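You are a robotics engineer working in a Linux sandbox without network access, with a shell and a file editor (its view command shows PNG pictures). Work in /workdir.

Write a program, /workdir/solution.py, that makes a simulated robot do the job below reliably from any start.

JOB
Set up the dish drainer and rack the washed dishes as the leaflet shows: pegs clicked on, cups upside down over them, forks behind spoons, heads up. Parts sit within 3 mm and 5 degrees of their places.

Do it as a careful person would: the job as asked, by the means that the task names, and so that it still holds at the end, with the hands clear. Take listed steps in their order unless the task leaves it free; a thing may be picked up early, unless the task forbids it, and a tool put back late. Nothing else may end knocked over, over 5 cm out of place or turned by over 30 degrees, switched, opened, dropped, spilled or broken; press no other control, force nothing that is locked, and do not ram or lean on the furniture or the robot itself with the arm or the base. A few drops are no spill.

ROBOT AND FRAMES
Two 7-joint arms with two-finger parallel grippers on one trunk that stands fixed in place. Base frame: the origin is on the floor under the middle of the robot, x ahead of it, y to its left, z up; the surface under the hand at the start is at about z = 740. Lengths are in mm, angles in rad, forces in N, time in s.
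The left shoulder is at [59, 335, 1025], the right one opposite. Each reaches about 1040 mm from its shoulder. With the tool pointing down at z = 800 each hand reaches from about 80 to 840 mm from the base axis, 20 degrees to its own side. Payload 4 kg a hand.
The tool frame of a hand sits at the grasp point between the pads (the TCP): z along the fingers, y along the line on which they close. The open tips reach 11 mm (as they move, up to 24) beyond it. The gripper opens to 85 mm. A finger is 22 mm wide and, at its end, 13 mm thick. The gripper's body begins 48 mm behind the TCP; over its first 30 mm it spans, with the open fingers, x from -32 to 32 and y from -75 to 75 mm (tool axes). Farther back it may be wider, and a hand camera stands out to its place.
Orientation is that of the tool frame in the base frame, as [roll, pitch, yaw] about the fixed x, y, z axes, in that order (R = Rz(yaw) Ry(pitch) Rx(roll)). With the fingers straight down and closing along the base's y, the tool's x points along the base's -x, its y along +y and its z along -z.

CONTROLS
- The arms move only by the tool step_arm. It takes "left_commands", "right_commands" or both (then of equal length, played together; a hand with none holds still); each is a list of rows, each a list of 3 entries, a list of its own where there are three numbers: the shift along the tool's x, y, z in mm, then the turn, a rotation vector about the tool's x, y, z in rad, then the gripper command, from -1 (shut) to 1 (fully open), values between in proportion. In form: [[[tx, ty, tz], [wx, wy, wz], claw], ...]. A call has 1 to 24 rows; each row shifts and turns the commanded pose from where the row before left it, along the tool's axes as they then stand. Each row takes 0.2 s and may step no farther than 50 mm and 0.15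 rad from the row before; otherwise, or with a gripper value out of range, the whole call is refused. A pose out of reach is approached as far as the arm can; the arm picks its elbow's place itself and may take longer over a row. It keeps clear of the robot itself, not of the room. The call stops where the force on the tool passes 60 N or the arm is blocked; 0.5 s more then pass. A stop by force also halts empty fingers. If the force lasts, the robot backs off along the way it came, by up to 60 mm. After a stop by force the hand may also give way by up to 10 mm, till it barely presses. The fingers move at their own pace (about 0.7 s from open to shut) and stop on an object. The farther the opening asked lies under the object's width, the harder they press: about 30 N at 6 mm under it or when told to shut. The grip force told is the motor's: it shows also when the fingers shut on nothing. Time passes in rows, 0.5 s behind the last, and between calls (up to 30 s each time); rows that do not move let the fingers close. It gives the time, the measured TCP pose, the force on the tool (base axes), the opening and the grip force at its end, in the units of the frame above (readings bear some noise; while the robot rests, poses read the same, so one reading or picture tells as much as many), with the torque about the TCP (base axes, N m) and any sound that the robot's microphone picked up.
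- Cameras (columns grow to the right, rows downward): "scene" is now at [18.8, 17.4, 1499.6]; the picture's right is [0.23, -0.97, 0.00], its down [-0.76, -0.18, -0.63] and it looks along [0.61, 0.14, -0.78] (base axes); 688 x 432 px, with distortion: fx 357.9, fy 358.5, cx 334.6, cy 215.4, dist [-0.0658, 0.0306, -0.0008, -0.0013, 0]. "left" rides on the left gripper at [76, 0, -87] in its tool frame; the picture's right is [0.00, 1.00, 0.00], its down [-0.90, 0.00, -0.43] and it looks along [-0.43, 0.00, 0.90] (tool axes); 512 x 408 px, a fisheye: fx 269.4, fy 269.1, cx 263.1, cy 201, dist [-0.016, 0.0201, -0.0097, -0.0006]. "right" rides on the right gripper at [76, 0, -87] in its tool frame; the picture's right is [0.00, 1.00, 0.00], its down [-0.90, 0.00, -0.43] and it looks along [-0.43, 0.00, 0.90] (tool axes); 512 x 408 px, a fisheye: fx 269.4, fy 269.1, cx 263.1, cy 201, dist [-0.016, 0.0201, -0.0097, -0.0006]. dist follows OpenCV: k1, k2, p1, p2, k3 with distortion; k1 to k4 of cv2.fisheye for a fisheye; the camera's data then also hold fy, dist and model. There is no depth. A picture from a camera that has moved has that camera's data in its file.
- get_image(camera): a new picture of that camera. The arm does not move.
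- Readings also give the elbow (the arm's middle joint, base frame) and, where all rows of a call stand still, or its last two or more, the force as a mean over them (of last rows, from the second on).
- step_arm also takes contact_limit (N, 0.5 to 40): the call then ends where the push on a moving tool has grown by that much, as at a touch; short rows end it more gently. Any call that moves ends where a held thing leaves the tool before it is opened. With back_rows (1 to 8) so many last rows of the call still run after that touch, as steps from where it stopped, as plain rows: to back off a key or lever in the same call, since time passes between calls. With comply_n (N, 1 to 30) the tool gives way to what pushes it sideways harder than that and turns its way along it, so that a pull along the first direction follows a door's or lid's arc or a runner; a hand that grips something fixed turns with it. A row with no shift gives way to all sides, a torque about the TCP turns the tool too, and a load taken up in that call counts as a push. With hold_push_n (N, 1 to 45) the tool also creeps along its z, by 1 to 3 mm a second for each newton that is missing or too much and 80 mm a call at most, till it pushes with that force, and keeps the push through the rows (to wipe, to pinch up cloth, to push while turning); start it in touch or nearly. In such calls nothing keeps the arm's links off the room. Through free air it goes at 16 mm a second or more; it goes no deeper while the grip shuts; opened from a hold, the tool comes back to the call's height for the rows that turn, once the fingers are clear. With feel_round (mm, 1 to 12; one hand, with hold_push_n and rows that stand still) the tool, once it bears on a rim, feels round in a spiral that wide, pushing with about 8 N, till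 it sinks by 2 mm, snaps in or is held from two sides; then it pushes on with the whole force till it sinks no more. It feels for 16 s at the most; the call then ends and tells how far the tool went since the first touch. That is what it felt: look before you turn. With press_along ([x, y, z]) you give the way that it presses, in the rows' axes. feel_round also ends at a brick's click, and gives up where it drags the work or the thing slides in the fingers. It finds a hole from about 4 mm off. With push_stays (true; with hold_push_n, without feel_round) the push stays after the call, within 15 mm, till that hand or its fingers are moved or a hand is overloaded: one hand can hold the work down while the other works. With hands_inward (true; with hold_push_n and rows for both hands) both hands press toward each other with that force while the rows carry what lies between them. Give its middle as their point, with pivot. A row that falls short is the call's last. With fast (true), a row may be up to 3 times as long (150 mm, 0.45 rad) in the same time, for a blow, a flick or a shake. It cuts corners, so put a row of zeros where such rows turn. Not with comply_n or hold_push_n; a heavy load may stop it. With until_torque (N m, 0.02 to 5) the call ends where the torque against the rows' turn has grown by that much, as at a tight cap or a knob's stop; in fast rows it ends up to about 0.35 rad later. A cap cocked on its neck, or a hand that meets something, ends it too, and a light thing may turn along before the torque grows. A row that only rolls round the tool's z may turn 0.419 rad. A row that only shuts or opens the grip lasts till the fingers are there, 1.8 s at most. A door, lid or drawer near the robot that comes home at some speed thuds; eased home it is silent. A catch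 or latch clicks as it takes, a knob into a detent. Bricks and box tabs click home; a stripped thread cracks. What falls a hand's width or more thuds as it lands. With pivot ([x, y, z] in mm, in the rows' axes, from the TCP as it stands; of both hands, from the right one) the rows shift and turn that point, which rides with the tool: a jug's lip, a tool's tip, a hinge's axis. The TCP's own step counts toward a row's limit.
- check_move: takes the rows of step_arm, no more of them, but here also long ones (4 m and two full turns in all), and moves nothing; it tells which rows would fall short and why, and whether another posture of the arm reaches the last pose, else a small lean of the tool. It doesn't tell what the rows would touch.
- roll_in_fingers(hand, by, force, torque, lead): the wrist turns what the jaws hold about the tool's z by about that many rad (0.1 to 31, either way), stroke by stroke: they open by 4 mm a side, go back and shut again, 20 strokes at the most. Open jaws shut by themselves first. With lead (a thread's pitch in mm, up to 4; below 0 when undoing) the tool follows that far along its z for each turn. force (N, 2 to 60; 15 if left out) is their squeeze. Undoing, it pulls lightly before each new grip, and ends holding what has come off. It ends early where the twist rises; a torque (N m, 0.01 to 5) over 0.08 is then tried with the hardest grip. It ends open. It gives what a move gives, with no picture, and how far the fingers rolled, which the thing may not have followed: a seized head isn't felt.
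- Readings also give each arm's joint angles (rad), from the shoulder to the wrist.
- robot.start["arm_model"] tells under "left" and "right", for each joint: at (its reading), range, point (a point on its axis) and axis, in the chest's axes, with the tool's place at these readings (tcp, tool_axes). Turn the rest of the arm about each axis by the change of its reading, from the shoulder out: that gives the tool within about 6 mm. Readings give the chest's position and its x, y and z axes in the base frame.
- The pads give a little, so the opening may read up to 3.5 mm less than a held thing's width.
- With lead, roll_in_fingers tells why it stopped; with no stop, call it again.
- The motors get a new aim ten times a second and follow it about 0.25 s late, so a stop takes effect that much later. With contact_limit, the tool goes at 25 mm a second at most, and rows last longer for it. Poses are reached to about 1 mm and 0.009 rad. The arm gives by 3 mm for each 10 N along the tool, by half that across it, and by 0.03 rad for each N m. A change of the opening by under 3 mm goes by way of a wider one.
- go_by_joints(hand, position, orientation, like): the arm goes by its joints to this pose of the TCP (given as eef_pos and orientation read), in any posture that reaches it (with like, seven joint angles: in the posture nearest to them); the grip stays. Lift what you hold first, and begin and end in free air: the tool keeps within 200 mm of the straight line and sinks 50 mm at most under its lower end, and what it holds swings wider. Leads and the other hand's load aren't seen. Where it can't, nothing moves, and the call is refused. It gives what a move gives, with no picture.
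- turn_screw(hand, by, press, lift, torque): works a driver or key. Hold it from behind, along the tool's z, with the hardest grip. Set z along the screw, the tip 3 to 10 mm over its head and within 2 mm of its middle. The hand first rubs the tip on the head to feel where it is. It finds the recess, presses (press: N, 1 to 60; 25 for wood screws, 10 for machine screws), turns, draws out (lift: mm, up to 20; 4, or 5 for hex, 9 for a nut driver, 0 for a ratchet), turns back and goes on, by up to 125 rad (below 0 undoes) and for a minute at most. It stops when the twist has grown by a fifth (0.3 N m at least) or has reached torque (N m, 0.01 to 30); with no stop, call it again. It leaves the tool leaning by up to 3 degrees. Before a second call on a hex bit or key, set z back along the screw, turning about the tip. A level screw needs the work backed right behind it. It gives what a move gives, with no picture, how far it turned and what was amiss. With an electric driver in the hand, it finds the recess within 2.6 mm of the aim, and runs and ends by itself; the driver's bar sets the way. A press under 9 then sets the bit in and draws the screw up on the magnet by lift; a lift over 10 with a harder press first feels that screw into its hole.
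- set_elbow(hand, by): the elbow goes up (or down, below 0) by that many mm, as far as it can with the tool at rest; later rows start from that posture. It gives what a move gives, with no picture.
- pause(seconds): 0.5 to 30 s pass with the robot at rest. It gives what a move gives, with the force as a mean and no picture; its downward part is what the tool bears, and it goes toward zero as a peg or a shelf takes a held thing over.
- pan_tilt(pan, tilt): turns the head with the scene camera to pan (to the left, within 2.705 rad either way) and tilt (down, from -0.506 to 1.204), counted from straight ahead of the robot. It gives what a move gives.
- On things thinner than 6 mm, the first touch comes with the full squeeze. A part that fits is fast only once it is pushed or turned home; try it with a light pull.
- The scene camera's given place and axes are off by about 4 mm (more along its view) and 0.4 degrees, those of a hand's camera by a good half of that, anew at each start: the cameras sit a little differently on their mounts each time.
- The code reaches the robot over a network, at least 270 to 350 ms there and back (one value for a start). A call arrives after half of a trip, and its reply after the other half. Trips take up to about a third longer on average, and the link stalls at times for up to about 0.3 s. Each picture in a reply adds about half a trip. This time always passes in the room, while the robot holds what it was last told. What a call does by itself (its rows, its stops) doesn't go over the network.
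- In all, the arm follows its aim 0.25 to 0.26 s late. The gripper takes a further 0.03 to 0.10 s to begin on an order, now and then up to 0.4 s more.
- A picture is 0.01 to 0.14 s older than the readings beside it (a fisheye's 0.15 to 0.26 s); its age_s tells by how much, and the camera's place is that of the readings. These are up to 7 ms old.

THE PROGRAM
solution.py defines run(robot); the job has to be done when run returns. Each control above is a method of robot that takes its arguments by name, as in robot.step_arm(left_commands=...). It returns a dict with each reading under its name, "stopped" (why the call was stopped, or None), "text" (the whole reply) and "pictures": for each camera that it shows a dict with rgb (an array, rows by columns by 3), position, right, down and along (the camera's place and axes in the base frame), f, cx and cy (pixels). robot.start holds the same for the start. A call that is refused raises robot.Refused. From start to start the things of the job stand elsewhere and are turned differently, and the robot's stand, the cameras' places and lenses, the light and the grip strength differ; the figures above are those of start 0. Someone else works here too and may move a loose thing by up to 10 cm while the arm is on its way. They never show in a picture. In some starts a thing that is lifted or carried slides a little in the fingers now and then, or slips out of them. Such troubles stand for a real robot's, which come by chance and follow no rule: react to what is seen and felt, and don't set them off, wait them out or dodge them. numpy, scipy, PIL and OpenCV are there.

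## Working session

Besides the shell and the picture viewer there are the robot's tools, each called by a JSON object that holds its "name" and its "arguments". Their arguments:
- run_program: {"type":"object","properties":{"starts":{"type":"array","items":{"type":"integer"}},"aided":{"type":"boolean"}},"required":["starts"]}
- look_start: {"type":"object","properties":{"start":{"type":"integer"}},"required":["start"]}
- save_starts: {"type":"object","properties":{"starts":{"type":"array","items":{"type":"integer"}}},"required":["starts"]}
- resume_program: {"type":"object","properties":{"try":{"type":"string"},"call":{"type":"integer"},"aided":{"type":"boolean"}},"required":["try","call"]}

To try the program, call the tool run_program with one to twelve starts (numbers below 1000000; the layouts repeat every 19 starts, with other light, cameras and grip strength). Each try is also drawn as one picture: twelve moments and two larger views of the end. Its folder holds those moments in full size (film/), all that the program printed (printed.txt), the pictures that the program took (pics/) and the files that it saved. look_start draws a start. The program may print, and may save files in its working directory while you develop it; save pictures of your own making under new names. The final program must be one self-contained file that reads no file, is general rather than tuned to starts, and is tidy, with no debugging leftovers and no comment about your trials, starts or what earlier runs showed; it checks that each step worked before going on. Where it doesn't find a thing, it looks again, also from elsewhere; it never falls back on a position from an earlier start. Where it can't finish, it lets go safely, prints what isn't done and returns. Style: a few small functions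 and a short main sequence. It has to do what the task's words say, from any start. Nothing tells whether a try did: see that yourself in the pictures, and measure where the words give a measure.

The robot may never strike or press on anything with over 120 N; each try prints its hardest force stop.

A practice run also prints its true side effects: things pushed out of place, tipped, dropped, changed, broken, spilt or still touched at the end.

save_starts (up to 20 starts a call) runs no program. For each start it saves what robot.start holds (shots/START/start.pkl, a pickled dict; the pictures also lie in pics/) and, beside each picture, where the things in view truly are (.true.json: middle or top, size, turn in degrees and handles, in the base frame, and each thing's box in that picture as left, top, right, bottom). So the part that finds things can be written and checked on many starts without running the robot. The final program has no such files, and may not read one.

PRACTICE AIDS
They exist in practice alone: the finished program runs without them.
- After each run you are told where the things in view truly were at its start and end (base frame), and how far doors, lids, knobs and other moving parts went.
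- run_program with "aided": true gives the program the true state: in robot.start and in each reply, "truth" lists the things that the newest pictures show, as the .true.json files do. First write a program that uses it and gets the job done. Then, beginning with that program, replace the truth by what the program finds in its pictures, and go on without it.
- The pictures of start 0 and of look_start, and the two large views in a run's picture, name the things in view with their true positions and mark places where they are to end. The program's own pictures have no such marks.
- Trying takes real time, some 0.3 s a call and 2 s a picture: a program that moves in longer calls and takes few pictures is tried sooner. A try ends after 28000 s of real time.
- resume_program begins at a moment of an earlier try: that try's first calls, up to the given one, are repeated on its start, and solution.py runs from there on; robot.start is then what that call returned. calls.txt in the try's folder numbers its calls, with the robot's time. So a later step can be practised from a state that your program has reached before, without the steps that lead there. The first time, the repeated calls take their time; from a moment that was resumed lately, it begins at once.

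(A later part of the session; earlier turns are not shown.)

```bash
cd /workdir; cat src/f_scene.py
```

```text
# ---------------------------------------------------------------- keeping track of the things

GROUPS = [[PLATE], [CUP], [HOLDER], CUTLERY, [PEG], [RACK]]
HEAD_VIEWS = [(0.1, 0.82), (0.45, 0.85), (-0.35, 0.85), (0.1, 0.6), (0.1, 1.1)]
STUD_VIEWS = [(-16, -50, 70, 55, 300), (-66, -100, 70, 0, 230), (-166, 100, 35, 0, 230), (-66, 0, -70, 0, 340),
              (-66, 50, -70, 40, 230)]
SEARCH_VIEWS = [(0, 60), (70, 0), (-70, 0), (0, 5), (60, 55), (-60, 55)]


class Scene:
    """The robot and what it knows of the things on the table."""

    def __init__(self, robot):
        self.robot = robot
        self.arms = [Arm(robot, side) for side in ('left', 'right')]
        self.things, self.lost, self.spots, self.homes = [], [], [], []
        self.handled = self.head_view = None
        self.head_error = np.eye(4)

    def the(self, kind):
        return next((thing for thing in self.things if thing.kind is kind), None)

    def others(self, *these):
        return [thing for thing in self.things if thing not in these]

    def loose(self):
        return [thing for thing in self.others(*[arm.load for arm in self.arms]) if not thing.placed]

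    def riders(self):
        """The drainer and all that has its place on it."""
        return [thing for thing in self.things if thing.placed and thing.kind not in (LEAFLET, REST)]

    def lose(self, thing):
        self.things.remove(thing)
        self.lost.append(thing)

    def head_picture(self, view=HEAD_VIEWS[0], arm=None):
        if view != self.head_view:
            self.robot.pan_tilt(pan=view[0], tilt=view[1])
            self.head_view = view
        data = self.robot.get_image(camera='scene')['pictures']['scene']
        return Picture(data, camera_pose(data) @ self.head_error, arm and (arm.shape, arm.pose))


def group_of(kind):
    return next(group for group in GROUPS if kind in group)


def park(scene, *arms):
    for arm in arms:
        pose = hand_pose((200, 560 * arm.outward, TABLE + 340), 45 * arm.outward, 0)
        if gap(arm.pose, pose)[0] > 30:
            travel(arm, pose, scene.things)


def view_of(arm, point, azimuth, lean, distance):
    """A tool pose from which the hand's camera looks at the point; the azimuth counts from the shoulder's view."""
    x, y, _ = point - arm.shoulder
    pose = hand_pose(point, np.degrees(np.arctan2(y, x)) + azimuth, lean)
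    return raised(arm, shift(*point - moved(pose @ arm.camera, (0, 0, distance))) @ pose, 0, 150)


def find_drainer(scene):
    for view in HEAD_VIEWS:
        picture = scene.head_picture(view)
        find_things(picture, [[DRAINER]], scene.things)
        if scene.things:
            drainer = scene.the(DRAINER)
            scene.things.append(Thing(LEAFLET, find_leaflet(picture, drainer).pose, placed=True))
            drainer.placed = True
            return picture
    raise Trouble('the drainer is nowhere to be seen')


def calibrate(scene, head_picture):
    """Finds how the cameras sit and where the drainer stands, from pictures of its studs."""
    drainer, sightings = scene.the(DRAINER), []
    for number, arm in enumerate(scene.arms):
        for x, y, azimuth, lean, distance in STUD_VIEWS:
            point = moved(drainer.pose, (x, y * arm.outward, STUD_TOP))
            with contextlib.suppress(Trouble):
                travel(arm, view_of(arm, point, azimuth * arm.outward, lean, distance), scene.things)
                picture = arm.look()
                sightings += [(number, picture, *spot) for spot in stud_spots(picture, drainer)]
        park(scene, arm)

    def misses(x):
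        stand, errors = drainer.pose @ twist([x[0], x[1], 0, 0, 0, x[2]]), x[3:].reshape(2, 9)
        pixels = [picture.project(moved(stand, top), shift(*errors[number, 6:]) @ picture.pose @ twist(errors[number, :6]))
                  - pixel for number, picture, top, pixel in sightings]
        return np.r_[np.ravel(pixels), (0.25 * errors / np.repeat([4, 0.4, 1.5], 3)).ravel()]

    result = least_squares(misses, np.zeros(21), loss='soft_l1', f_scale=0.4)
    result = least_squares(misses, result.x, loss='cauchy', f_scale=0.6)
    if len(sightings) < 16 or np.median(np.abs(result.fun)) > 0.6:
        raise Trouble('the studs do not show clearly')
    drainer.pose = drainer.pose @ twist([*result.x[:2], 0, 0, 0, result.x[2]])
    for arm, error in zip(scene.arms, result.x[3:].reshape(2, 9)):
        arm.camera, arm.bias, arm.pose = arm.camera @ twist(error[:6]), error[6:], shift(*error[6:]) @ arm.pose
    seen = fit_standing(head_picture, DRAINER, drainer.pose, [], 25, 2).pose
    slack = np.array([4, 4, 10, 0.4, 0.4, 0.4])
    start = refine([head_picture], DRAINER, seen, head_picture.pose, slack, []).pose
    scene.head_error = inv(head_picture.pose) @ drainer.pose @ inv(start) @ head_picture.pose


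def review(scene, picture, things):
    """Fits the things anew where the picture shows them well, and gives up as lost those that are gone."""
    for thing in things:
        others, grain = scene.others(thing), picture.pixel_size(thing.middle)
        in_view = picture.outline(thing.kind.shape, thing.pose, others)[2]
        if in_view < 0.3:
            continue
        fit, kind = best_reading(picture, thing.kind, thing.pose, others, 14, 8)
        if in_view < 0.55:
            if fit.match > 0.7 and kind is thing.kind and grain < min(2, thing.grain / 3):
                thing.pose, thing.grain = fit.pose, 3 * grain
        elif fit.match < (0.5 if in_view > 0.8 and not thing.fallen else 0.35):
            scene.lose(thing)
        elif grain < 1.5 * thing.grain or gap(thing.pose, fit.pose)[0] > 4 * grain:
            thing.kind, thing.pose, thing.grain = kind, fit.pose, grain if grain < 2 else np.inf


def look_at(scene, point, azimuth, lean, distance):
    """A picture of the point from the hand on its side."""
    right = int(point[1] < 0)
    park(scene, scene.arms[1 - right])
    travel(scene.arms[right], view_of(scene.arms[right], point, azimuth, lean, distance), scene.things)
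    return scene.arms[right].look()


def look_closely(scene):
    """Shows a hand's camera the things that only the head has seen."""
    for thing in sorted(scene.loose(), key=lambda thing: -thing.middle[1]):
        if thing in scene.things and thing.grain == np.inf:
            with contextlib.suppress(Trouble):
                picture = look_at(scene, thing.middle, 0, 20, 300)
                review(scene, picture, [other for other in scene.loose() if picture.pixel_size(other.middle) < 2])
            if thing in scene.things and thing.grain == np.inf:
                scene.lose(thing)


def look_for(scene, group, point):
    """Looks round the point from three sides for the missing things of the group, however they may lie."""
    pictures = []
    for azimuth, lean in SEARCH_VIEWS:
        if len(pictures) < 3:
            with contextlib.suppress(Trouble):
                pictures.append(look_at(scene, np.r_[point[:2], TABLE + 30], azimuth, lean, 330))
                review(scene, pictures[-1], [other for other in scene.loose() if norm(other.middle - point) < 200])
    while len(pictures) == 3 and missing(group, scene.things):
        thing = find_fallen(pictures, group, point, scene.things)
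        if not thing:
            break
        scene.things.append(thing)


def look_for_lost(scene, searches=5):
    while scene.lost and searches:
        thing = scene.lost.pop()
        if missing(group_of(thing.kind), scene.things):
            look_for(scene, group_of(thing.kind), thing.middle)
            searches -= 1


def move_drainer(scene, motion):
    for thing in scene.riders():
        thing.pose = motion @ thing.pose


def follow_drainer(scene, picture, reach=12, angle=3, least=0.0):
    """Fits the drainer together with what stands firmly on it, and tells whether the fit holds.
    If it does, and is off by more than least, all on the drainer moves along."""
    drainer = scene.the(DRAINER)
    firm = [thing for thing in scene.riders() if thing.kind not in (PLATE, FORK, SPOON)]
    whole = replace(DRAINER, shape=Assembly([(thing.kind.shape, inv(drainer.pose) @ thing.pose) for thing in firm]))
    spans = PLANAR * np.repeat([reach, angle], 3)
    fit = track(picture, whole, drainer.pose, shift(*drainer.middle), spans, scene.others(*firm))
    if fit.match > 0.5 and fit.in_view > 0.08 and np.dot(gap(fit.pose, drainer.pose), (1, 2)) > least:
        move_drainer(scene, fit.pose @ inv(drainer.pose))
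    return fit.match > 0.5 or fit.in_view < 0.08


def follow_stud(scene, picture, place):
    """Corrects the drainer's pose by the stud at the place, if that shows."""
    top = moved(scene.the(DRAINER).pose, (*place[:2, 3], STUD_TOP))
    pixel = stud_spot(picture, top)
    if pixel is not None:
        move_drainer(scene, shift(*picture.point_at(pixel, top) - top))


def drainer_has_moved(scene, picture):
    """Looks for the drainer far and wide in a picture of the head's."""
    before = scene.the(DRAINER).pose
    follow_drainer(scene, picture, 105, 30, 9)
    return scene.the(DRAINER).pose is not before


def survey(scene):
    """Looks from one place after another till all things are found."""
    for view in HEAD_VIEWS:
        park(scene, *scene.arms)
        picture = scene.head_picture(view)
        drainer_has_moved(scene, picture)
        review(scene, picture, scene.loose())
        look_for_lost(scene)
        for mishaps in (False, False, True):
            find_things(picture, GROUPS, scene.things, mishaps)
        look_closely(scene)
        look_for_lost(scene)
        if not any(missing(group, scene.things) for group in GROUPS):
            return


def sweep(scene, kind):
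    """Goes over the whole table with the hands' cameras, for things of the kind."""
    for y, x in itertools.product((130, 400, -130, -400), (-150, 120)):
        if missing(group_of(kind), scene.things):
            look_for(scene, group_of(kind), moved(scene.the(DRAINER).pose, (x, y, 0)))


def cutlery_rest(things):
    """The rest, which lies under the row of cutlery."""
    row = np.array([[*thing.middle[:2], heading(thing.pose)] for thing in things if thing.kind in CUTLERY] or [[0, 0, 0]])
    return Thing(REST, shift(*row.mean(0)[:2], TABLE) @ turn(z=np.median(row[:, 2])), placed=True)


def table_spots(things):
    """Places among the things, which are surely on the table."""
    hull = ConvexHull([thing.middle[:2] for thing in things]).equations
    spots = [spot for spot in WORK_AREA if (spot[:2] % 40 < 20).all() and (hull @ (*spot[:2], 1)).max() < -15]
    return spots + [np.r_[thing.middle[:2], TABLE] for thing in things]
```

```bash
cd /workdir; cat src/g_job.py; cat dev/tail.py; cat dev/build.py
```

```text
# ---------------------------------------------------------------- handling

@dataclass
class Step:
    """Things of a kind go to places on their host. way_in leads there by offsets,
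    play is how far above or below its place a thing may meet its seat, sway is how it may
    shift and lean there once it is let go, and beyond the tolerance (mm, degrees) it is put in anew."""
    kind: Kind
    host: Kind
    places: list
    way_in: list
    play: float
    sway: tuple
    tolerance: tuple


def offset(up, left=0, back=0, roll=0, pitch=0):
    return np.array([back, left, up, roll, pitch, 0])


PAST_HEADS = [offset(105, -4, -100, 7, 25), offset(95, -4, roll=7), offset(78, -4, roll=7), offset(40, -1, roll=7), offset(18)]
STEPS = [
    Step(RACK, DRAINER, [RACK_PLACE], [offset(25), offset(8)], 2.5, (5, 5, 0, 0, 0, 3), (2.8, 2.5)),
    Step(HOLDER, DRAINER, [HOLDER_PLACE], [offset(35), offset(19)], 4, (5, 5, 0, 0, 0, 3), (2.8, 2.5)),
    Step(PEG, DRAINER, [shift(x, y, FLOOR) for x, y in STUDS], [offset(65), offset(13)], 3, (2, 2, 0, 5, 5, 0), (5, 15)),
    Step(PLATE, RACK, [shift(0, y + 12, 72) @ turn(x=90) for y in (48, 16, -16, -48)],
         [offset(110, 4), offset(72, 4), offset(46, 4), offset(34)], 17, (3, 5, 0, 6, 0, 0), (9, 12)),
    Step(FORK, HOLDER, [shift(x, y, 3) for x, y in CELLS[:3]], PAST_HEADS, 10, (0, 0, 0, 10, 9, 0), (9, 15)),
    Step(SPOON, HOLDER, [shift(x, y, 3) for x, y in CELLS[3:]], PAST_HEADS, 10, (0, 0, 0, 10, 9, 0), (9, 15)),
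    Step(CUP, DRAINER, [shift(x, y, FLOOR) @ CUP_OVER for x, y in STUDS[::-1]], [offset(75), offset(8)],
         6, (12, 12, 0, 0, 0, 0), (2.5, 4)),
]
ROUND_ABOUT = sorted(itertools.product((0, -1.7, 1.7), repeat=2), key=norm)


def nearest_like(kind, pose, goal):
    """Of the poses in which the thing looks the same, the one nearest to the goal."""
    if kind in TURNED:
        return pose @ turn(z=heading(inv(pose) @ goal))
    return min((pose @ symmetry for symmetry in symmetries(kind)), key=lambda option: gap(option, goal)[1])


def hold_for(scene, arm, thing, pose, grip, hand, extra=(), lift=70.0):
    hold = best_hold(arm, thing.kind, pose, grip, hand, scene.others(thing) + list(extra), lift)
    if hold.cost == np.inf:
        raise Trouble(f'no room for the {arm.side} hand at the {thing.kind.name}')
    return hold


def inspect(scene, arm, thing):
    """Looks at the thing and its neighbours; they must still be there, and be what they seemed."""
    kind, count, picture = thing.kind, len(scene.things), arm.look()
    near = [other for other in scene.loose() if other is thing or norm(other.middle - thing.middle) < 170 and not other.fallen]
    review(scene, picture, sorted(near, key=lambda other: norm(other.middle - thing.middle)))
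    if len(scene.things) < count:
        find_things(picture, GROUPS, scene.things)
    if len(scene.things) < count or thing not in scene.things or thing.kind is not kind:
        raise Trouble(f'things have changed round the {kind.name}')


def close_on(arm, thing, grasp, target):
    """Goes gently to the target and shuts the fingers, which bring the thing to their middle and square to themselves."""
    if not arm.glide(target, touch=6):
        arm.go(target, within=1, touch=6)
    elif gap(arm.pose, target)[0] < 4:
        arm.glide(shift(z=1.5) @ arm.pose)
    else:
        raise Trouble(f'the fingers met something on their way to the {thing.kind.name}')
    slide = untwist(inv(arm.pose) @ nearest_like(thing.kind, thing.pose, arm.pose @ inv(grasp.pose)) @ grasp.pose)
    arm.jaws(0)
    if not max(grasp.width - 5, 1) < arm.opening < grasp.width + 4:
        raise Trouble(f'the fingers missed the {thing.kind.name}')
    arm.load, arm.held = thing, twist(slide * (1, 0, 1, 0, 1, 0)) @ inv(grasp.settling @ grasp.pose)


def take(scene, arm, thing, grasp):
    hold = hold_for(scene, arm, thing, thing.pose, grasp.pose, grasp.taking)
    arm.open_for(grasp)
    ready = hold.pose @ shift(z=-BACK_OFF)
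    travel(arm, raised(arm, ready, max(OVERHEAD - height_of([(arm.shape, ready)]), 0)), scene.things, hold.joints)
    inspect(scene, arm, thing)
    hold = hold_for(scene, arm, thing, thing.pose, grasp.pose, grasp.taking)
    travel(arm, hold.pose @ shift(z=-BACK_OFF), scene.things, hold.joints)
    inspect(scene, arm, thing)
    target = nearest_like(thing.kind, thing.pose, hold.pose @ inv(grasp.pose)) @ grasp.pose
    arm.go(target @ shift(z=-25), within=1)
    close_on(arm, thing, grasp, target)
    arm.go(shift(z=40) @ arm.pose)
    check_load(scene, arm, arm.look())


def check_load(scene, arm, picture):
    """Finds how the thing sits in the fingers now."""
    thing, pads = arm.load, arm.pose @ shift(z=finger_tip(arm.grasp.width) - 5)
    spans = np.array([9, 1, 5, 6, 0, 3] if thing.kind is PLATE else [9, 0.5, 9, 0.5, 12, 0.5])
    fit = track(picture, thing.kind, thing.pose, pads, spans, scene.others(thing))
    if fit.match < 0.45:
        fit = track(picture, thing.kind, thing.pose, pads, spans * (1.7, 1, 1.7, 1.5, 3, 1), scene.others(thing))
    if arm.opening < 1 or fit.match < 0.3:
        raise Trouble(f'the {thing.kind.name} does not sit in the fingers as it should')
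    thing.pose, arm.held = fit.pose, inv(arm.pose) @ fit.pose


def press_home(arm, target):
    """Presses a peg down in small steps, steering it to stay over its stud, till it clicks."""
    for _ in range(20):
        if arm.clicked or arm.force[2] > 22:
            break
        x, y, _ = (target - arm.pose)[:3, 3] / 2
        arm.step([[((x, y, -1.2) @ arm.pose[:3, :3]).tolist(), [0, 0, 0], arm.claw], arm.still])


def seat(arm, above, target, step, attempt):
    """Lowers the thing till it stands, and tells whether it is home.
    On the rim of a frame or stud, later attempts try round about."""
    for x, y in ROUND_ABOUT[:1 + 4 * attempt * (step.kind in (RACK, HOLDER, PEG))]:
        arm.go(shift(x, y) @ above, within=0.6)
        arm.clicked = False
        if not arm.glide(shift(x, y, -step.play - 3) @ target, touch=4):
            break
        if step.kind is PEG and arm.pose[2, 3] < target[2, 3] + 7.5:
            press_home(arm, shift(x, y) @ target)
            return arm.clicked
        if arm.pose[2, 3] < target[2, 3] + step.play:
            return True
    return False


def let_go(arm):
    arm.load = None
    arm.jaws(arm.grasp.release)
    arm.go(arm.pose @ shift(z=-BACK_OFF), stride=15)


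def put(scene, arm, step, place):
    """Brings what the arm holds to the place on the step's host and lets it go."""
    thing, host = arm.load, scene.the(step.host)

    def way_in():
        hold = hold_for(scene, arm, thing, host.pose @ place, inv(arm.held), arm.grasp.leaving)
        frame = host.pose @ shift(*place[:3, 3])
        return [nudged(hold.pose, frame, vector) for vector in step.way_in + [offset(0)]], hold

    attempts = itertools.count()
    for _ in range(7):
        path, hold = way_in()
        travel(arm, path[0], scene.things, hold.joints)
        picture, before = arm.look(), thing.pose
        check_load(scene, arm, picture)
        if not follow_drainer(scene, picture) and drainer_has_moved(scene, scene.head_picture(arm=arm)):
            continue
        if gap(before, thing.pose)[0] > 8 or gap(before, thing.pose)[1] > 4:
            continue
        if step.kind is PEG:
            follow_stud(scene, picture, place)
        path, hold = way_in()
        travel(arm, path[0], scene.things, hold.joints)
        seated = not any(arm.glide(pose, touch=6) for pose in path[1:-1]) and seat(arm, *path[-2:], step, next(attempts))
        if arm.opening < 1:
            raise Trouble(f'the {thing.kind.name} has left the fingers')
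        if (not drainer_has_moved(scene, scene.head_picture(arm=arm)) or step.kind is PEG) and seated:
            return let_go(arm)
        arm.go(shift(z=path[0][2, 3] - arm.pose[2, 3]) @ arm.pose, stride=15)
    raise Trouble(f'the {thing.kind.name} does not go into its place')


def set_down(scene, arm, stop):
    """Stands what the arm holds on the table."""
    thing = arm.load
    for height in (60, 25):
        hold = hold_for(scene, arm, thing, stop, inv(arm.held), arm.grasp.leaving)
        travel(arm, shift(z=height) @ hold.pose, scene.things, hold.joints)
        with contextlib.suppress(Trouble):
            check_load(scene, arm, arm.look())
    arm.glide(shift(z=-20) @ hold.pose, touch=4)
    let_go(arm)


def hand_over(scene, giver, taker, grasp, stop):
    thing = giver.load
    give = hold_for(scene, giver, thing, stop, inv(giver.held), giver.grasp.leaving, lift=0)
    travel(giver, give.pose, scene.things, give.joints)
    check_load(scene, giver, giver.look())
    hand = hand_as_thing(giver.grasp.leaving, giver.pose)
    hold = hold_for(scene, taker, thing, thing.pose, grasp.pose, grasp.taking, [hand], lift=0)
    taker.open_for(grasp)
    travel(taker, hold.pose @ shift(z=-90), scene.things + [hand], hold.joints)
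    taker.go(hold.pose @ shift(z=-35), within=1)
    close_on(taker, thing, grasp, hold.pose)
    let_go(giver)
    giver.go(giver.pose @ shift(z=-50))
    park(scene, giver)


def check_place(scene, arm, thing, step, place):
    """Finds how the thing that was let go stands at its place, if need be from elsewhere."""
    host = scene.the(step.host)
    for azimuth in (None, 0, 50, -50):
        with contextlib.suppress(Trouble):
            if azimuth is not None:
                travel(arm, view_of(arm, thing.middle, azimuth, 40, 270), scene.things)
            picture = arm.look()
            follow_drainer(scene, picture)
            frame = host.pose @ shift(*place[:3, 3])
            fit = track(picture, thing.kind, host.pose @ place, frame, np.array(step.sway), scene.others(thing))
            if fit.match > (0.72 if step.kind in (RACK, HOLDER) else 0.5) and fit.in_view > 0.2:
                thing.pose = fit.pose
                return
    raise Trouble(f'the {thing.kind.name} is not in its place')


def deliver(scene, step, place):
    """Moves a thing of the step's kind to the place, or to a stop on its way there. What lies in the way goes first."""
    goal = scene.the(step.host).pose @ place
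    if not any(thing.kind is step.kind for thing in scene.loose()):
        sweep(scene, step.kind)
    candidates = [thing for thing in scene.loose() if thing.kind is step.kind]
    choices = ([thing for thing in candidates if overlap(thing, Thing(step.kind, goal))],
               [thing for thing in candidates if thing.fallen], candidates)
    plan = next(filter(None, (plan_for(scene, choice, goal) for choice in choices if choice)), None)
    if not plan:
        raise Trouble(f'there is no {step.kind.name} that can be brought to its place')
    thing, arm = plan.thing, plan.arm
    scene.handled = thing
    park(scene, *[other for other in scene.arms if other is not arm])
    take(scene, arm, thing, plan.grasp)
    if plan.taker:
        hand_over(scene, arm, *plan.taker, plan.stop)
        arm = plan.taker[0]
    elif plan.stop is not None:
        set_down(scene, arm, plan.stop)
        return recover(scene)
    put(scene, arm, step, place)
    check_place(scene, arm, thing, step, place)


def is_filled(scene, step, place, leeway):
    """Whether a thing stands in the place; that thing then counts as placed."""
    goal = scene.the(step.host).pose @ place
    for thing in scene.loose():
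        miss = gap(nearest_like(thing.kind, thing.pose, goal), goal)
        if thing.kind is step.kind and (np.subtract(miss, step.tolerance) < leeway).all():
            thing.placed = True
            return True
    return False


def resting_place(scene, arm):
    thing, others = arm.load, scene.others(arm.load)
    for height in (0, 10, 25, 45):
        for stops in itertools.islice(free_stands(scene, thing, thing.middle), 40):
            for stop in shift(z=height) @ np.array(stops):
                if best_hold(arm, thing.kind, stop, inv(arm.held), arm.grasp.leaving, others).cost < 10:
                    return stop
    raise Trouble(f'there is no room to set the {thing.kind.name} down')


def clear_hands(scene):
    """Sets down what the hands still hold and takes them out of the way."""
    for arm in sorted(scene.arms, key=lambda arm: arm.load is not None):
        arm.wait(3)
        if arm.load and arm.opening < 1.5:
            scene.lose(arm.load)
            arm.load = None
        if arm.load:
            set_down(scene, arm, resting_place(scene, arm))
        elif arm.grasp and clearance(bodies_at(arm, arm.pose), scene.things) < 25:
            arm.jaws(arm.grasp.opening)
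            arm.glide(arm.pose @ shift(z=-BACK_OFF), touch=10)
        park(scene, arm)
        arm.jaws(85)


def recover(scene):
    """Clears the hands and finds all things anew, above all the one that was handled last."""
    clear_hands(scene)
    if scene.handled in scene.loose():
        scene.lose(scene.handled)
    survey(scene)


def fill(scene, step, place):
    """Gets a thing to the place, beginning anew after trouble."""
    troubled = False
    for attempt in range(10):
        try:
            if troubled:
                recover(scene)
            else:
                deliver(scene, step, place)
            troubled = False
            if is_filled(scene, step, place, attempt / 3):
                return
        except Trouble as trouble:
            print(f'Trying again: {trouble}.')
            troubled = True
    raise Trouble(f'a {step.kind.name} could not be put in its place')


def prepare(scene):
    park(scene, *scene.arms)
    for attempts_left in (2, 1, 0):
        try:
            scene.things.clear()
            calibrate(scene, find_drainer(scene))
            break
        except Trouble:
            if not attempts_left:
                raise
    survey(scene)
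    scene.things.append(cutlery_rest(scene.things))
    scene.spots, scene.homes = table_spots(scene.things), [replace(thing) for thing in scene.loose()]


def run(robot):
    scene = Scene(robot)
    to_do = [(step, place) for step in STEPS for place in step.places]
    try:
        prepare(scene)
        while to_do:
            fill(scene, *to_do[0])
            del to_do[0]
        print('The drainer is set up and the dishes are racked.')
    except Trouble as trouble:
        print(f'Stopped: {trouble}. Not in place: {", ".join(step.kind.name for step, _ in to_do)}.')
    with contextlib.suppress(Trouble):
        clear_hands(scene)


# ================= development tail
import pickle as _pk, time as _time, base64 as _b64, traceback as _tb
np.set_printoptions(suppress=True, precision=1, linewidth=200)
_KINDS = {k.name: k for k in (DRAINER, LEAFLET, REST, PLATE, CUP, HOLDER, FORK, SPOON, PEG, RACK)}
_S = {'calls': 0, 'time': 0.0, 'scene': None, 'pic': 0}
_LOG = []
def _log(*a): _LOG.append(' '.join(map(str, [f"[{_S['calls']} {_S['time']:.0f}s]", *a])).replace('np.float64', '').replace('array', '') + '\n'); open('log.txt', 'a').write(_LOG[-1])
class _Proxy:
    def __init__(s, r): s.r = r; s.start = r.start; s.Refused = r.Refused
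    def __getattr__(s, name):
        def call(**k):
            rep = getattr(s.r, name)(**k); _S['calls'] += 1; _S['time'] = rep.get('time_s', _S['time'])
            extra = {a: (np.round(b, 2) if a == 'press_along' else b) for a, b in k.items() if 'commands' not in a} if name == 'step_arm' else {}
            extra_text = [l for l in rep['text'].split('\n') if any(w in l.lower() for w in ('sound', 'click', 'thud', 'felt', 'feel', 'sank', 'slid', 'heard'))]
            if (rep.get('stopped') and 'as much as was asked' not in rep['stopped']) or [l for l in extra_text if 'stopped' not in l] or __import__('sys')._getframe(2).f_code.co_name == 'press_home': _log('   ~', name, extra, (rep.get('stopped') or '').split(';')[0][-60:], [l for l in extra_text if 'stopped' not in l], *[(np.array(rep[a.side + '_eef_pos']) - _S['tg'], np.array(rep[a.side + '_wrist_force'])) for a in _S['scene'].arms if a.side + '_commands' in k and 'tg' in _S])
            if 'hold_push_n' in extra and _VERBOSE: print(rep['text'])
            return rep
        return call
def _state(sc):
    return dict(things=[(t.kind.name, t.pose, t.placed, t.grain, t.fallen) for t in sc.things], spots=sc.spots, homes=[(t.kind.name, t.pose) for t in sc.homes], head=sc.head_error,
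                arms=[(a.camera, a.bias, a.claw, sc.things.index(a.load) if a.load in sc.things else None, a.held) for a in sc.arms], grasps=[a.grasp and (a.grasp.pose, a.grasp.width, a.grasp.opening, a.grasp.release) for a in sc.arms], calls=_S['calls'])
def _restore(sc, st):
    sc.things = [Thing(_KINDS[n], *r) for n, *r in st['things']]; sc.spots = st['spots']; sc.homes = [Thing(_KINDS[n], p) for n, p in st['homes']]; sc.head_error = st['head']; _S['calls'] = st['calls'] + 1
    for a, (a.camera, a.bias, a.claw, i, a.held) in zip(sc.arms, st['arms']):
        a.load = None if i is None else sc.things[i]; a.read(sc.robot.start)
    for a, g in zip(sc.arms, st.get('grasps', ())): a.grasp = g and Grasp(*g)
def _keep(pic, side, arm=None):
    _S['pic'] += 1; pic.calls = _S['calls']
    import sys
    d = dict(pic.data); d['rgb'] = cv2.imencode('.png', d['rgb'])[1]
    _pk.dump(dict(data=d, pose=pic.pose, side=side, tool=arm and arm.pose, opening=arm and arm.opening, state=_state(_S['scene']),
                  where=[sys._getframe(i).f_code.co_name for i in (2, 3, 4)]), open(f"p{_S['calls']:04d}.pkl", 'wb'))
    return pic
_glide = Arm.glide
def _glide2(s, target, stride=30.0, touch=None):
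    r = _glide(s, target, stride, touch)
    if r and (touch != 4 or s.load and s.load.kind is PEG): _log('   touch' if touch == 4 else '   STOP', s.side, 'at', s.pose[:3, 3], 'rel', untwist(inv(target) @ s.pose), 'F', s.force, 'open', round(s.opening, 1))
    return r
Arm.glide = _glide2
_look = Arm.look
Arm.look = lambda s: _keep(_look(s), s.side, s)
_head = Scene.head_picture
Scene.head_picture = lambda s, view=HEAD_VIEWS[0], arm=None: _keep(_head(s, view, arm), 'scene', arm)
def _wrap(name, before=None, after=None):
    f = globals()[name]
    def g(*a, **k):
        b = before and before(*a, **k); t = _time.time()
        r = f(*a, **k)
        after and after(r, b, _time.time() - t, *a, **k)
        return r
    globals()[name] = g
def _desc(t): return f"{t.kind.name}@{t.middle.round()}"
_ls = least_squares
def least_squares(*a, **k):
    r = _S['ls'] = _ls(*a, **k); return r
_wrap('calibrate', None, lambda r, b, t, sc, p: _log('calib', len(_S['ls'].fun), round(np.sqrt(np.mean(_S['ls'].fun[:-18] ** 2)), 2), _S['ls'].x[:3], [round(norm(a.bias), 1) for a in sc.arms], untwist(sc.head_error), 'tray', sc.things[0].pose[:2, 3], round(heading(sc.things[0].pose), 2)))
_wrap('survey', None, lambda r, b, t, sc: _log('survey', len(sc.things), f'{t:.0f}s'))
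def _gi(k, g): return next(i for i, h in enumerate(grasps_of(k, True)) if np.allclose(h.pose, g.pose))
_wrap('plan_for', None, lambda r, b, t, *a: _log('PLAN', *((_desc(r.thing), r.arm.side, 'grasp', _gi(r.thing.kind, r.grasp), f'cost {r.cost:.1f}', 'stop' * (r.stop is not None), r.taker and _gi(r.thing.kind, r.taker[1])) if r else ['none']), f'{t:.0f}s'))
_wrap('find_fallen', lambda pics, *a: _pk.dump(dict(calls=[p.calls for p in pics], kind=a[0][0].name, point=a[1], state=_state(_S['scene'])), open(f"ff{_S['calls']:04d}_{len(a[2])}.pkl", 'wb')), lambda r, b, t, pics, k, pt, th: _log('FALLEN', k[0].name, 'near', pt.round(), '->', r and (_desc(r), 'up', r.pose[2, :3].round(2).tolist()), f'{t:.0f}s'))
_wrap('review', lambda sc, p, th: [(t, t.kind, t.pose) for t in th], lambda r, b, t, sc, p, th: _log('  review', *[f"{k.name[:5]}:" + ('GONE' if x not in sc.things else '-' if x.pose is q else f'{gap(q, x.pose)[0]:.1f}' + '!' * (x.kind is not k)) for x, k, q in b]))
_wrap('close_on', None, lambda r, b, t, arm, th, g, tg: _log('  closed', round(arm.opening, 1), 'of', g.width, 'slide', untwist(arm.held @ g.settling @ g.pose), 'F', arm.force))
def _fit(r, b, f): return f'{untwist(inv(f) @ r.pose @ inv(b) @ f)} match {r.match:.2f} view {r.in_view:.2f}'
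_wrap('check_load', lambda sc, arm, p: arm.load.pose, lambda r, b, t, sc, arm, p: _log('  load', _fit(_S['fit'], b, arm.pose), f'open {arm.opening:.1f}'))
_wrap('follow_drainer', lambda sc, *a: sc.things[0].pose, lambda r, b, t, sc, *a: _log('  head' if len(a) > 1 else '  host', _fit(_S['fit'], b, b), 'now', sc.things[0].pose[:2, 3], round(heading(sc.things[0].pose), 2), f'{t:.0f}s'))
_wrap('follow_stud', lambda sc, *a: sc.things[0].pose, lambda r, b, t, sc, *a: _log('  stud', (sc.things[0].pose - b)[:2, 3]))
_wrap('track', None, lambda r, b, t, *a: _S.update(fit=r))
_wrap('check_place', lambda sc, a, th, st, pl: th.pose, lambda r, b, t, sc, a, th, st, pl: _log('  place', _fit(_S['fit'], sc.the(st.host).pose @ pl, sc.the(st.host).pose @ shift(*pl[:3, 3])), 'dr', moved(b, th.kind.shape.middle) - th.middle))
_wrap('seat', lambda arm, ab, tg, k, n: (_S.update(tg=tg[:3, 3]), _S['calls'])[1], lambda r, b, t, arm, ab, tg, k, n: _log('  seat', r, 'calls', _S['calls'] - b, 'to', arm.pose[:3, 3] - tg[:3, 3], f'{gap(arm.pose, tg)[1]:.1f}deg F', arm.force))
def _checkpoint(sc): _pk.dump(_state(sc), open(f"ck{_S['calls']:04d}.pkl", 'wb')); _log('checkpoint', f"real {_time.time() - _T0:.0f}s mem {__import__('resource').getrusage(0).ru_maxrss // 1024}")
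_wrap('fill', lambda sc, *a: _checkpoint(sc))
_wrap('clear_hands', lambda sc: _log('CLEAR', [(a.load and a.load.kind.name, round(a.opening, 1), a.pose[:3, 3]) for a in sc.arms]))
_take = take
_RNG = np.random.default_rng()
def take(sc, arm, thing, grasp):
    _take(sc, arm, thing, grasp)
    if thing.kind.name.split()[-1] in _DROP and not thing.fallen and _S.pop('fresh', _ONLY):
        _DROP.remove(thing.kind.name.split()[-1])
        to = (sc.things[0].middle - thing.middle)[:2]; to = to / norm(to) * _RNG.uniform(0, 70)
        up = shift(*to, max(100 - height_of(bodies_at(arm, arm.pose)), 0)) @ arm.pose
        arm.glide(shift(z=up[2, 3] - arm.pose[2, 3]) @ arm.pose)
        a, tilt = _RNG.uniform(0, 6.3), _RNG.uniform(0, 1) * {CUP: 60, HOLDER: 45}.get(thing.kind, 25)
        arm.glide(nudged(up, shift(*up[:3, 3]), [0, 0, 0, tilt * np.cos(a), tilt * np.sin(a), 0]))
        _log('DROP', _desc(thing), f'tilt {tilt:.0f}')
        arm.jaws(85); arm.wait(3)
        if thing.kind is PLATE: arm.glide(arm.pose @ shift(z=-40))
        arm.jaws(0); raise Trouble('dropped on purpose')
_T0 = _time.time()
_print = print
def print(*a): _log('!!', *a, 'fit', _S.get('fit') and (round(_S['fit'].match, 2), round(_S['fit'].in_view, 2)))
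def run(robot):
    proxy = _Proxy(robot)
    if _RESUME:
        proxy.start = dict(robot.pause(seconds=0.5))
        dummy = dict(position=np.array([0, 0, 1500.]), right=[0, -1, 0], down=[-1, 0, 0], along=[0, 0, -1], rgb=np.zeros((50, 50, 3), np.uint8), f=100, fy=100, cx=25, cy=25, dist=[0] * 5, model='p')
        proxy.start['pictures'] = dict(left=dummy, right=dummy)
    sc = _S['scene'] = Scene(proxy)
    try:
        if _RESUME: _restore(sc, _pk.loads(_b64.b64decode(_RESUME)))
        else: prepare(sc)
        if not sc.the(REST): sc.things.append(cutlery_rest(sc.things))
        n = 0
        if 'experiment' in globals(): experiment(sc)
        while _ONLY and _DROP:
            kind = next(k for k in _KINDS.values() if k.name.endswith(_DROP[0])); left = len(_DROP)
            try:
                thing = _RNG.choice([t for t in sc.loose() if t.kind is kind and not t.fallen]); sc.handled = thing
                arm, grasp = next(iter(costs_at(itertools.product(sc.arms, grasps_of(kind, False)), kind, thing.pose, sc.others(thing), True)))
                take(sc, arm, thing, grasp)
            except (Trouble, StopIteration, ValueError) as e:
                print(e); _DROP[:] = _DROP[len(_DROP) == left:]
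                with contextlib.suppress(Trouble):
                    clear_hands(sc); look_for_lost(sc)
        for step in STEPS:
            for place in step.places[:_FEW.count(step.kind.name.split()[-1]) or int(step.kind in (RACK, HOLDER)) if _FEW else 9]:
                if any(t.placed and t.kind is step.kind and norm(t.pose[:3, 3] - (sc.the(step.host).pose @ place)[:3, 3]) < 10 for t in sc.things): continue
                if n < _COUNT and step.kind.name not in _SKIP and not _ONLY:
                    n += 1; _S['fresh'] = True
                    try: fill(sc, step, place)
                    except Trouble as e:
                        _log('!! FAILED', e)
                        if step.kind in (RACK, HOLDER): _SKIP.extend(s.kind.name for s in STEPS if s.host is step.kind)
                        with contextlib.suppress(Trouble): clear_hands(sc)
        _checkpoint(sc)
        clear_hands(sc)
        _log('FINISHED')
    except Exception:
        _log(_tb.format_exc()[-700:])
    open('log.txt', 'w').write(''.join(_LOG)); _print(''.join(l for l in _LOG if any(w in l for w in ('FAILED', 'FINI', 'Trace')))[-700:])
import sys,glob,base64,argparse
a=argparse.ArgumentParser(); a.add_argument('--final',action='store_true'); a.add_argument('--ck'); a.add_argument('--n',type=int,default=99); a.add_argument('--skip',default=''); a.add_argument('-v',action='store_true'); a.add_argument('--tail',default='dev/tail.py')
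a.add_argument('--drop',default=''); a.add_argument('--only',action='store_true'); a.add_argument('--few',action='store_true')
a.add_argument('--exp'); a=a.parse_args()
s=''.join(open(f).read() for f in sorted(glob.glob('/workdir/src/[a-y]_*.py')))
import pickle,os
if a.ck:
    st=pickle.load(open(a.ck,'rb')); st=st.get('state',st)
    if 'homes' not in st: st['homes']=[t[:2] for t in pickle.load(open(sorted(glob.glob(os.path.dirname(a.ck)+'/ck*'))[0],'rb'))['things'] if not t[2]]
    a.ck='/tmp/ck.pkl'; pickle.dump(st,open(a.ck,'wb'))
if not a.final:
    s+=open(a.tail).read()+f"\n_RESUME={base64.b64encode(open(a.ck,'rb').read()) if a.ck else None!r}\n_COUNT={a.n}\n_SKIP={a.skip.split(',')!r}\n_VERBOSE={a.v}\n_DROP={a.drop.split()!r}\n_ONLY={a.only}\n_FEW={a.drop.split()*a.few!r}\n"
if a.exp: s+=open(a.exp).read()
open('/workdir/solution.py','w').write(s); compile(s,'solution.py','exec')
```

```bash
cd /workdir; cat dev/lg.sh; cat dev/pl.py; cat dev/ffb.py; cat dev/ed.py; dev/lg.sh 031_start10 340 380 | cut -c1-220
```

```text
#!/bin/bash
# lg.sh RUN_startN lo hi [pattern-to-drop]
awk -v lo=$2 -v hi=$3 '{n=substr($1,2)+0} n>=lo && n<=hi' runs/$1/log.txt | grep -v "${4:-  head\|checkpoint}" | sed 's/step_arm {.*}//; s/-0\. /0 /g; s/  */ /g' | cut -c1-170
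from lib import *
import _main
def scene_of(f,start=0):
    d=load(f); st=d.get('state',d)
    sc=Scene(Fake(start)); sc.things=things_of(st); sc.spots=st['spots']; sc.homes=[t for t in things_of(load(sorted(glob.glob(f.rsplit('/',1)[0]+'/ck*'))[0])) if not t.placed]
    for a,(a.camera,a.bias,a.claw,i,a.held) in zip(sc.arms,st['arms']):
        a.pose=hand_pose((200,560*a.outward,TABLE+340),45*a.outward,0); a.joints=a.posture([a.pose])[0]
    return sc
def gi(k,g): return next(i for i,h in enumerate(grasps_of(k,True)) if h is g or np.allclose(h.pose,g.pose))
def explain(sc,thing,goal):
    kind=thing.kind
    ways=list(itertools.product(sc.arms,grasps_of(kind,True)))
    puts=costs_at(ways,kind,goal,sc.others(thing),False); picks=costs_at(ways,kind,thing.pose,sc.others(thing),True)
    print('puts',[(a.side[0],gi(kind,g),round(c,1)) for (a,g),c in puts.items()])
    print('picks',[(a.side[0],gi(kind,g),round(c,1)) for (a,g),c in picks.items()])
    return picks,puts
if __name__=='__main__':
    sc=scene_of('runs/030_start4/p0441.pkl',4)
    t=next(t for t in sc.loose() if t.kind is FORK); print(t.pose)
    for o in sc.others(t): 
        if norm(o.middle-t.middle)<150: print(o.kind.name,o.middle,heading(o.pose),o.kind.shape.distance(moved(inv(o.pose)@t.pose,FORK.shape.skin)))
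    goal=sc.the(HOLDER).pose@STEPS[4].places[2]
    picks,puts=explain(sc,t,goal)
    for i,g in enumerate(grasps_of(FORK,True)[:12]):
        for s in symmetries(FORK):
            tool=t.pose@s@g.pose
            if tool[2,2]<0: print(i,[(o.kind.name[:7],round(clearance([(g.taking,tool)],[o]),1)) for o in sc.others(t) if norm(o.middle-t.middle)<150], round(sc.arms[1].posture([tool])[1],1))
"""benchmark: python dev/ffb.py TAG kind,kind [runs glob] -> out/TAG.png, uses 2 procs"""
from ff import *
import multiprocessing as mp
if __name__=='__main__':
    kinds=sys.argv[2].split(','); fs=[f for g in (sys.argv[3:] or ['runs/0*/ff*']) for f in sorted(glob.glob(g)) if load(f)['kind'].split()[-1] in kinds]
    print(len(fs))
    with mp.Pool(2) as P: ims=P.map(run_case,fs,1)
    ims=[cv2.resize(i,(600,200),interpolation=cv2.INTER_AREA) for i in ims]
    for k in range(0,len(ims),18): save(f'out/{sys.argv[1]}{k//18 or ""}.png',grid(ims[k:k+18],3))
def sub(f,a,b,c=1):
    s=open(f).read(); assert s.count(a)>=1,(f,a); open(f,'w').write(s.replace(a,b) if c==0 else s.replace(a,b,c))
[341 1911s] review cup:0.3 cup:1.4 cup:0.2 cup:5.9 cutle:0.1
[341 1911s] FALLEN plate rack near [ 764. -394. 740.] -> None 14s
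[341 1911s] !! Trying again: there is no plate rack that can be brought to its place. fit ((0.82), (1.0))
[341 1911s] CLEAR [(None, 85.4, ([ 200.1, 560.2, 1079.7])), (None, 84.9, ([ 689.4, -437.4, 978.3]))]
[348 1940s] review plate:- plate:- plate:- plate:- cup:- cup:- cup:- cup:- cutle:- fork:- fork:- fork:- spoon:- spoon:- spoon:- peg:- peg:- peg:- peg:-
[350 1960s] review plate:- plate:- plate:- plate:- cup:- cup:- cup:- cup:- cutle:- fork:- fork:- fork:- spoon:- spoon:- spoon:- peg:- peg:- peg:- peg:-
[352 1981s] review plate:- plate:- plate:- plate:- cup:- cup:- cup:- cup:- cutle:- fork:- fork:- fork:- spoon:- spoon:- spoon:- peg:- peg:- peg:- peg:-
[354 1998s] review plate:- plate:- plate:- plate:- cup:- cup:- cup:- cup:- cutle:- fork:- fork:- fork:- spoon:- spoon:- spoon:- peg:- peg:- peg:- peg:-
[356 2015s] review plate:- plate:- plate:- plate:- cup:- cup:- cup:- cup:- cutle:- fork:- fork:- fork:- spoon:- spoon:- spoon:- peg:- peg:- peg:- peg:-
[356 2015s] survey 22 139s
[356 2015s] !! FAILED a plate rack could not be put in its place
[356 2015s] CLEAR [(None, 85.4, ([ 200.2, 560.3, 1079.8])), (None, 84.9, ([ 200.4, -560.3, 1080. ]))]
[360 2036s] PLAN cutlery holder@[ 930. -369. 779.] right grasp 7 cost 3.6 None 1s
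[363 2046s] review cutle:0.8
[365 2048s] review cutle:0.1
[367 2053s] STOP right at [ 907.7 -369.6 840. ] rel [ 4.3 -0.9 -5.7 0.6 0.3 0.2] F [1. 0. 0.9] open 54.4
[367 2053s] !! Trying again: the fingers met something on their way to the cutlery holder. fit ((0.83), (1.0))
[367 2053s] CLEAR [(None, 85.4, ([ 200.2, 560.3, 1079.8])), (None, 54.4, ([ 907.7, -369.6, 840. ]))]
[376 2070s] review plate:- plate:- plate:- plate:- cup:- cup:- cup:- cup:- fork:- fork:- fork:- spoon:- spoon:- spoon:- peg:- peg:- peg:- peg:-
[378 2081s] review
[380 2086s] review
```

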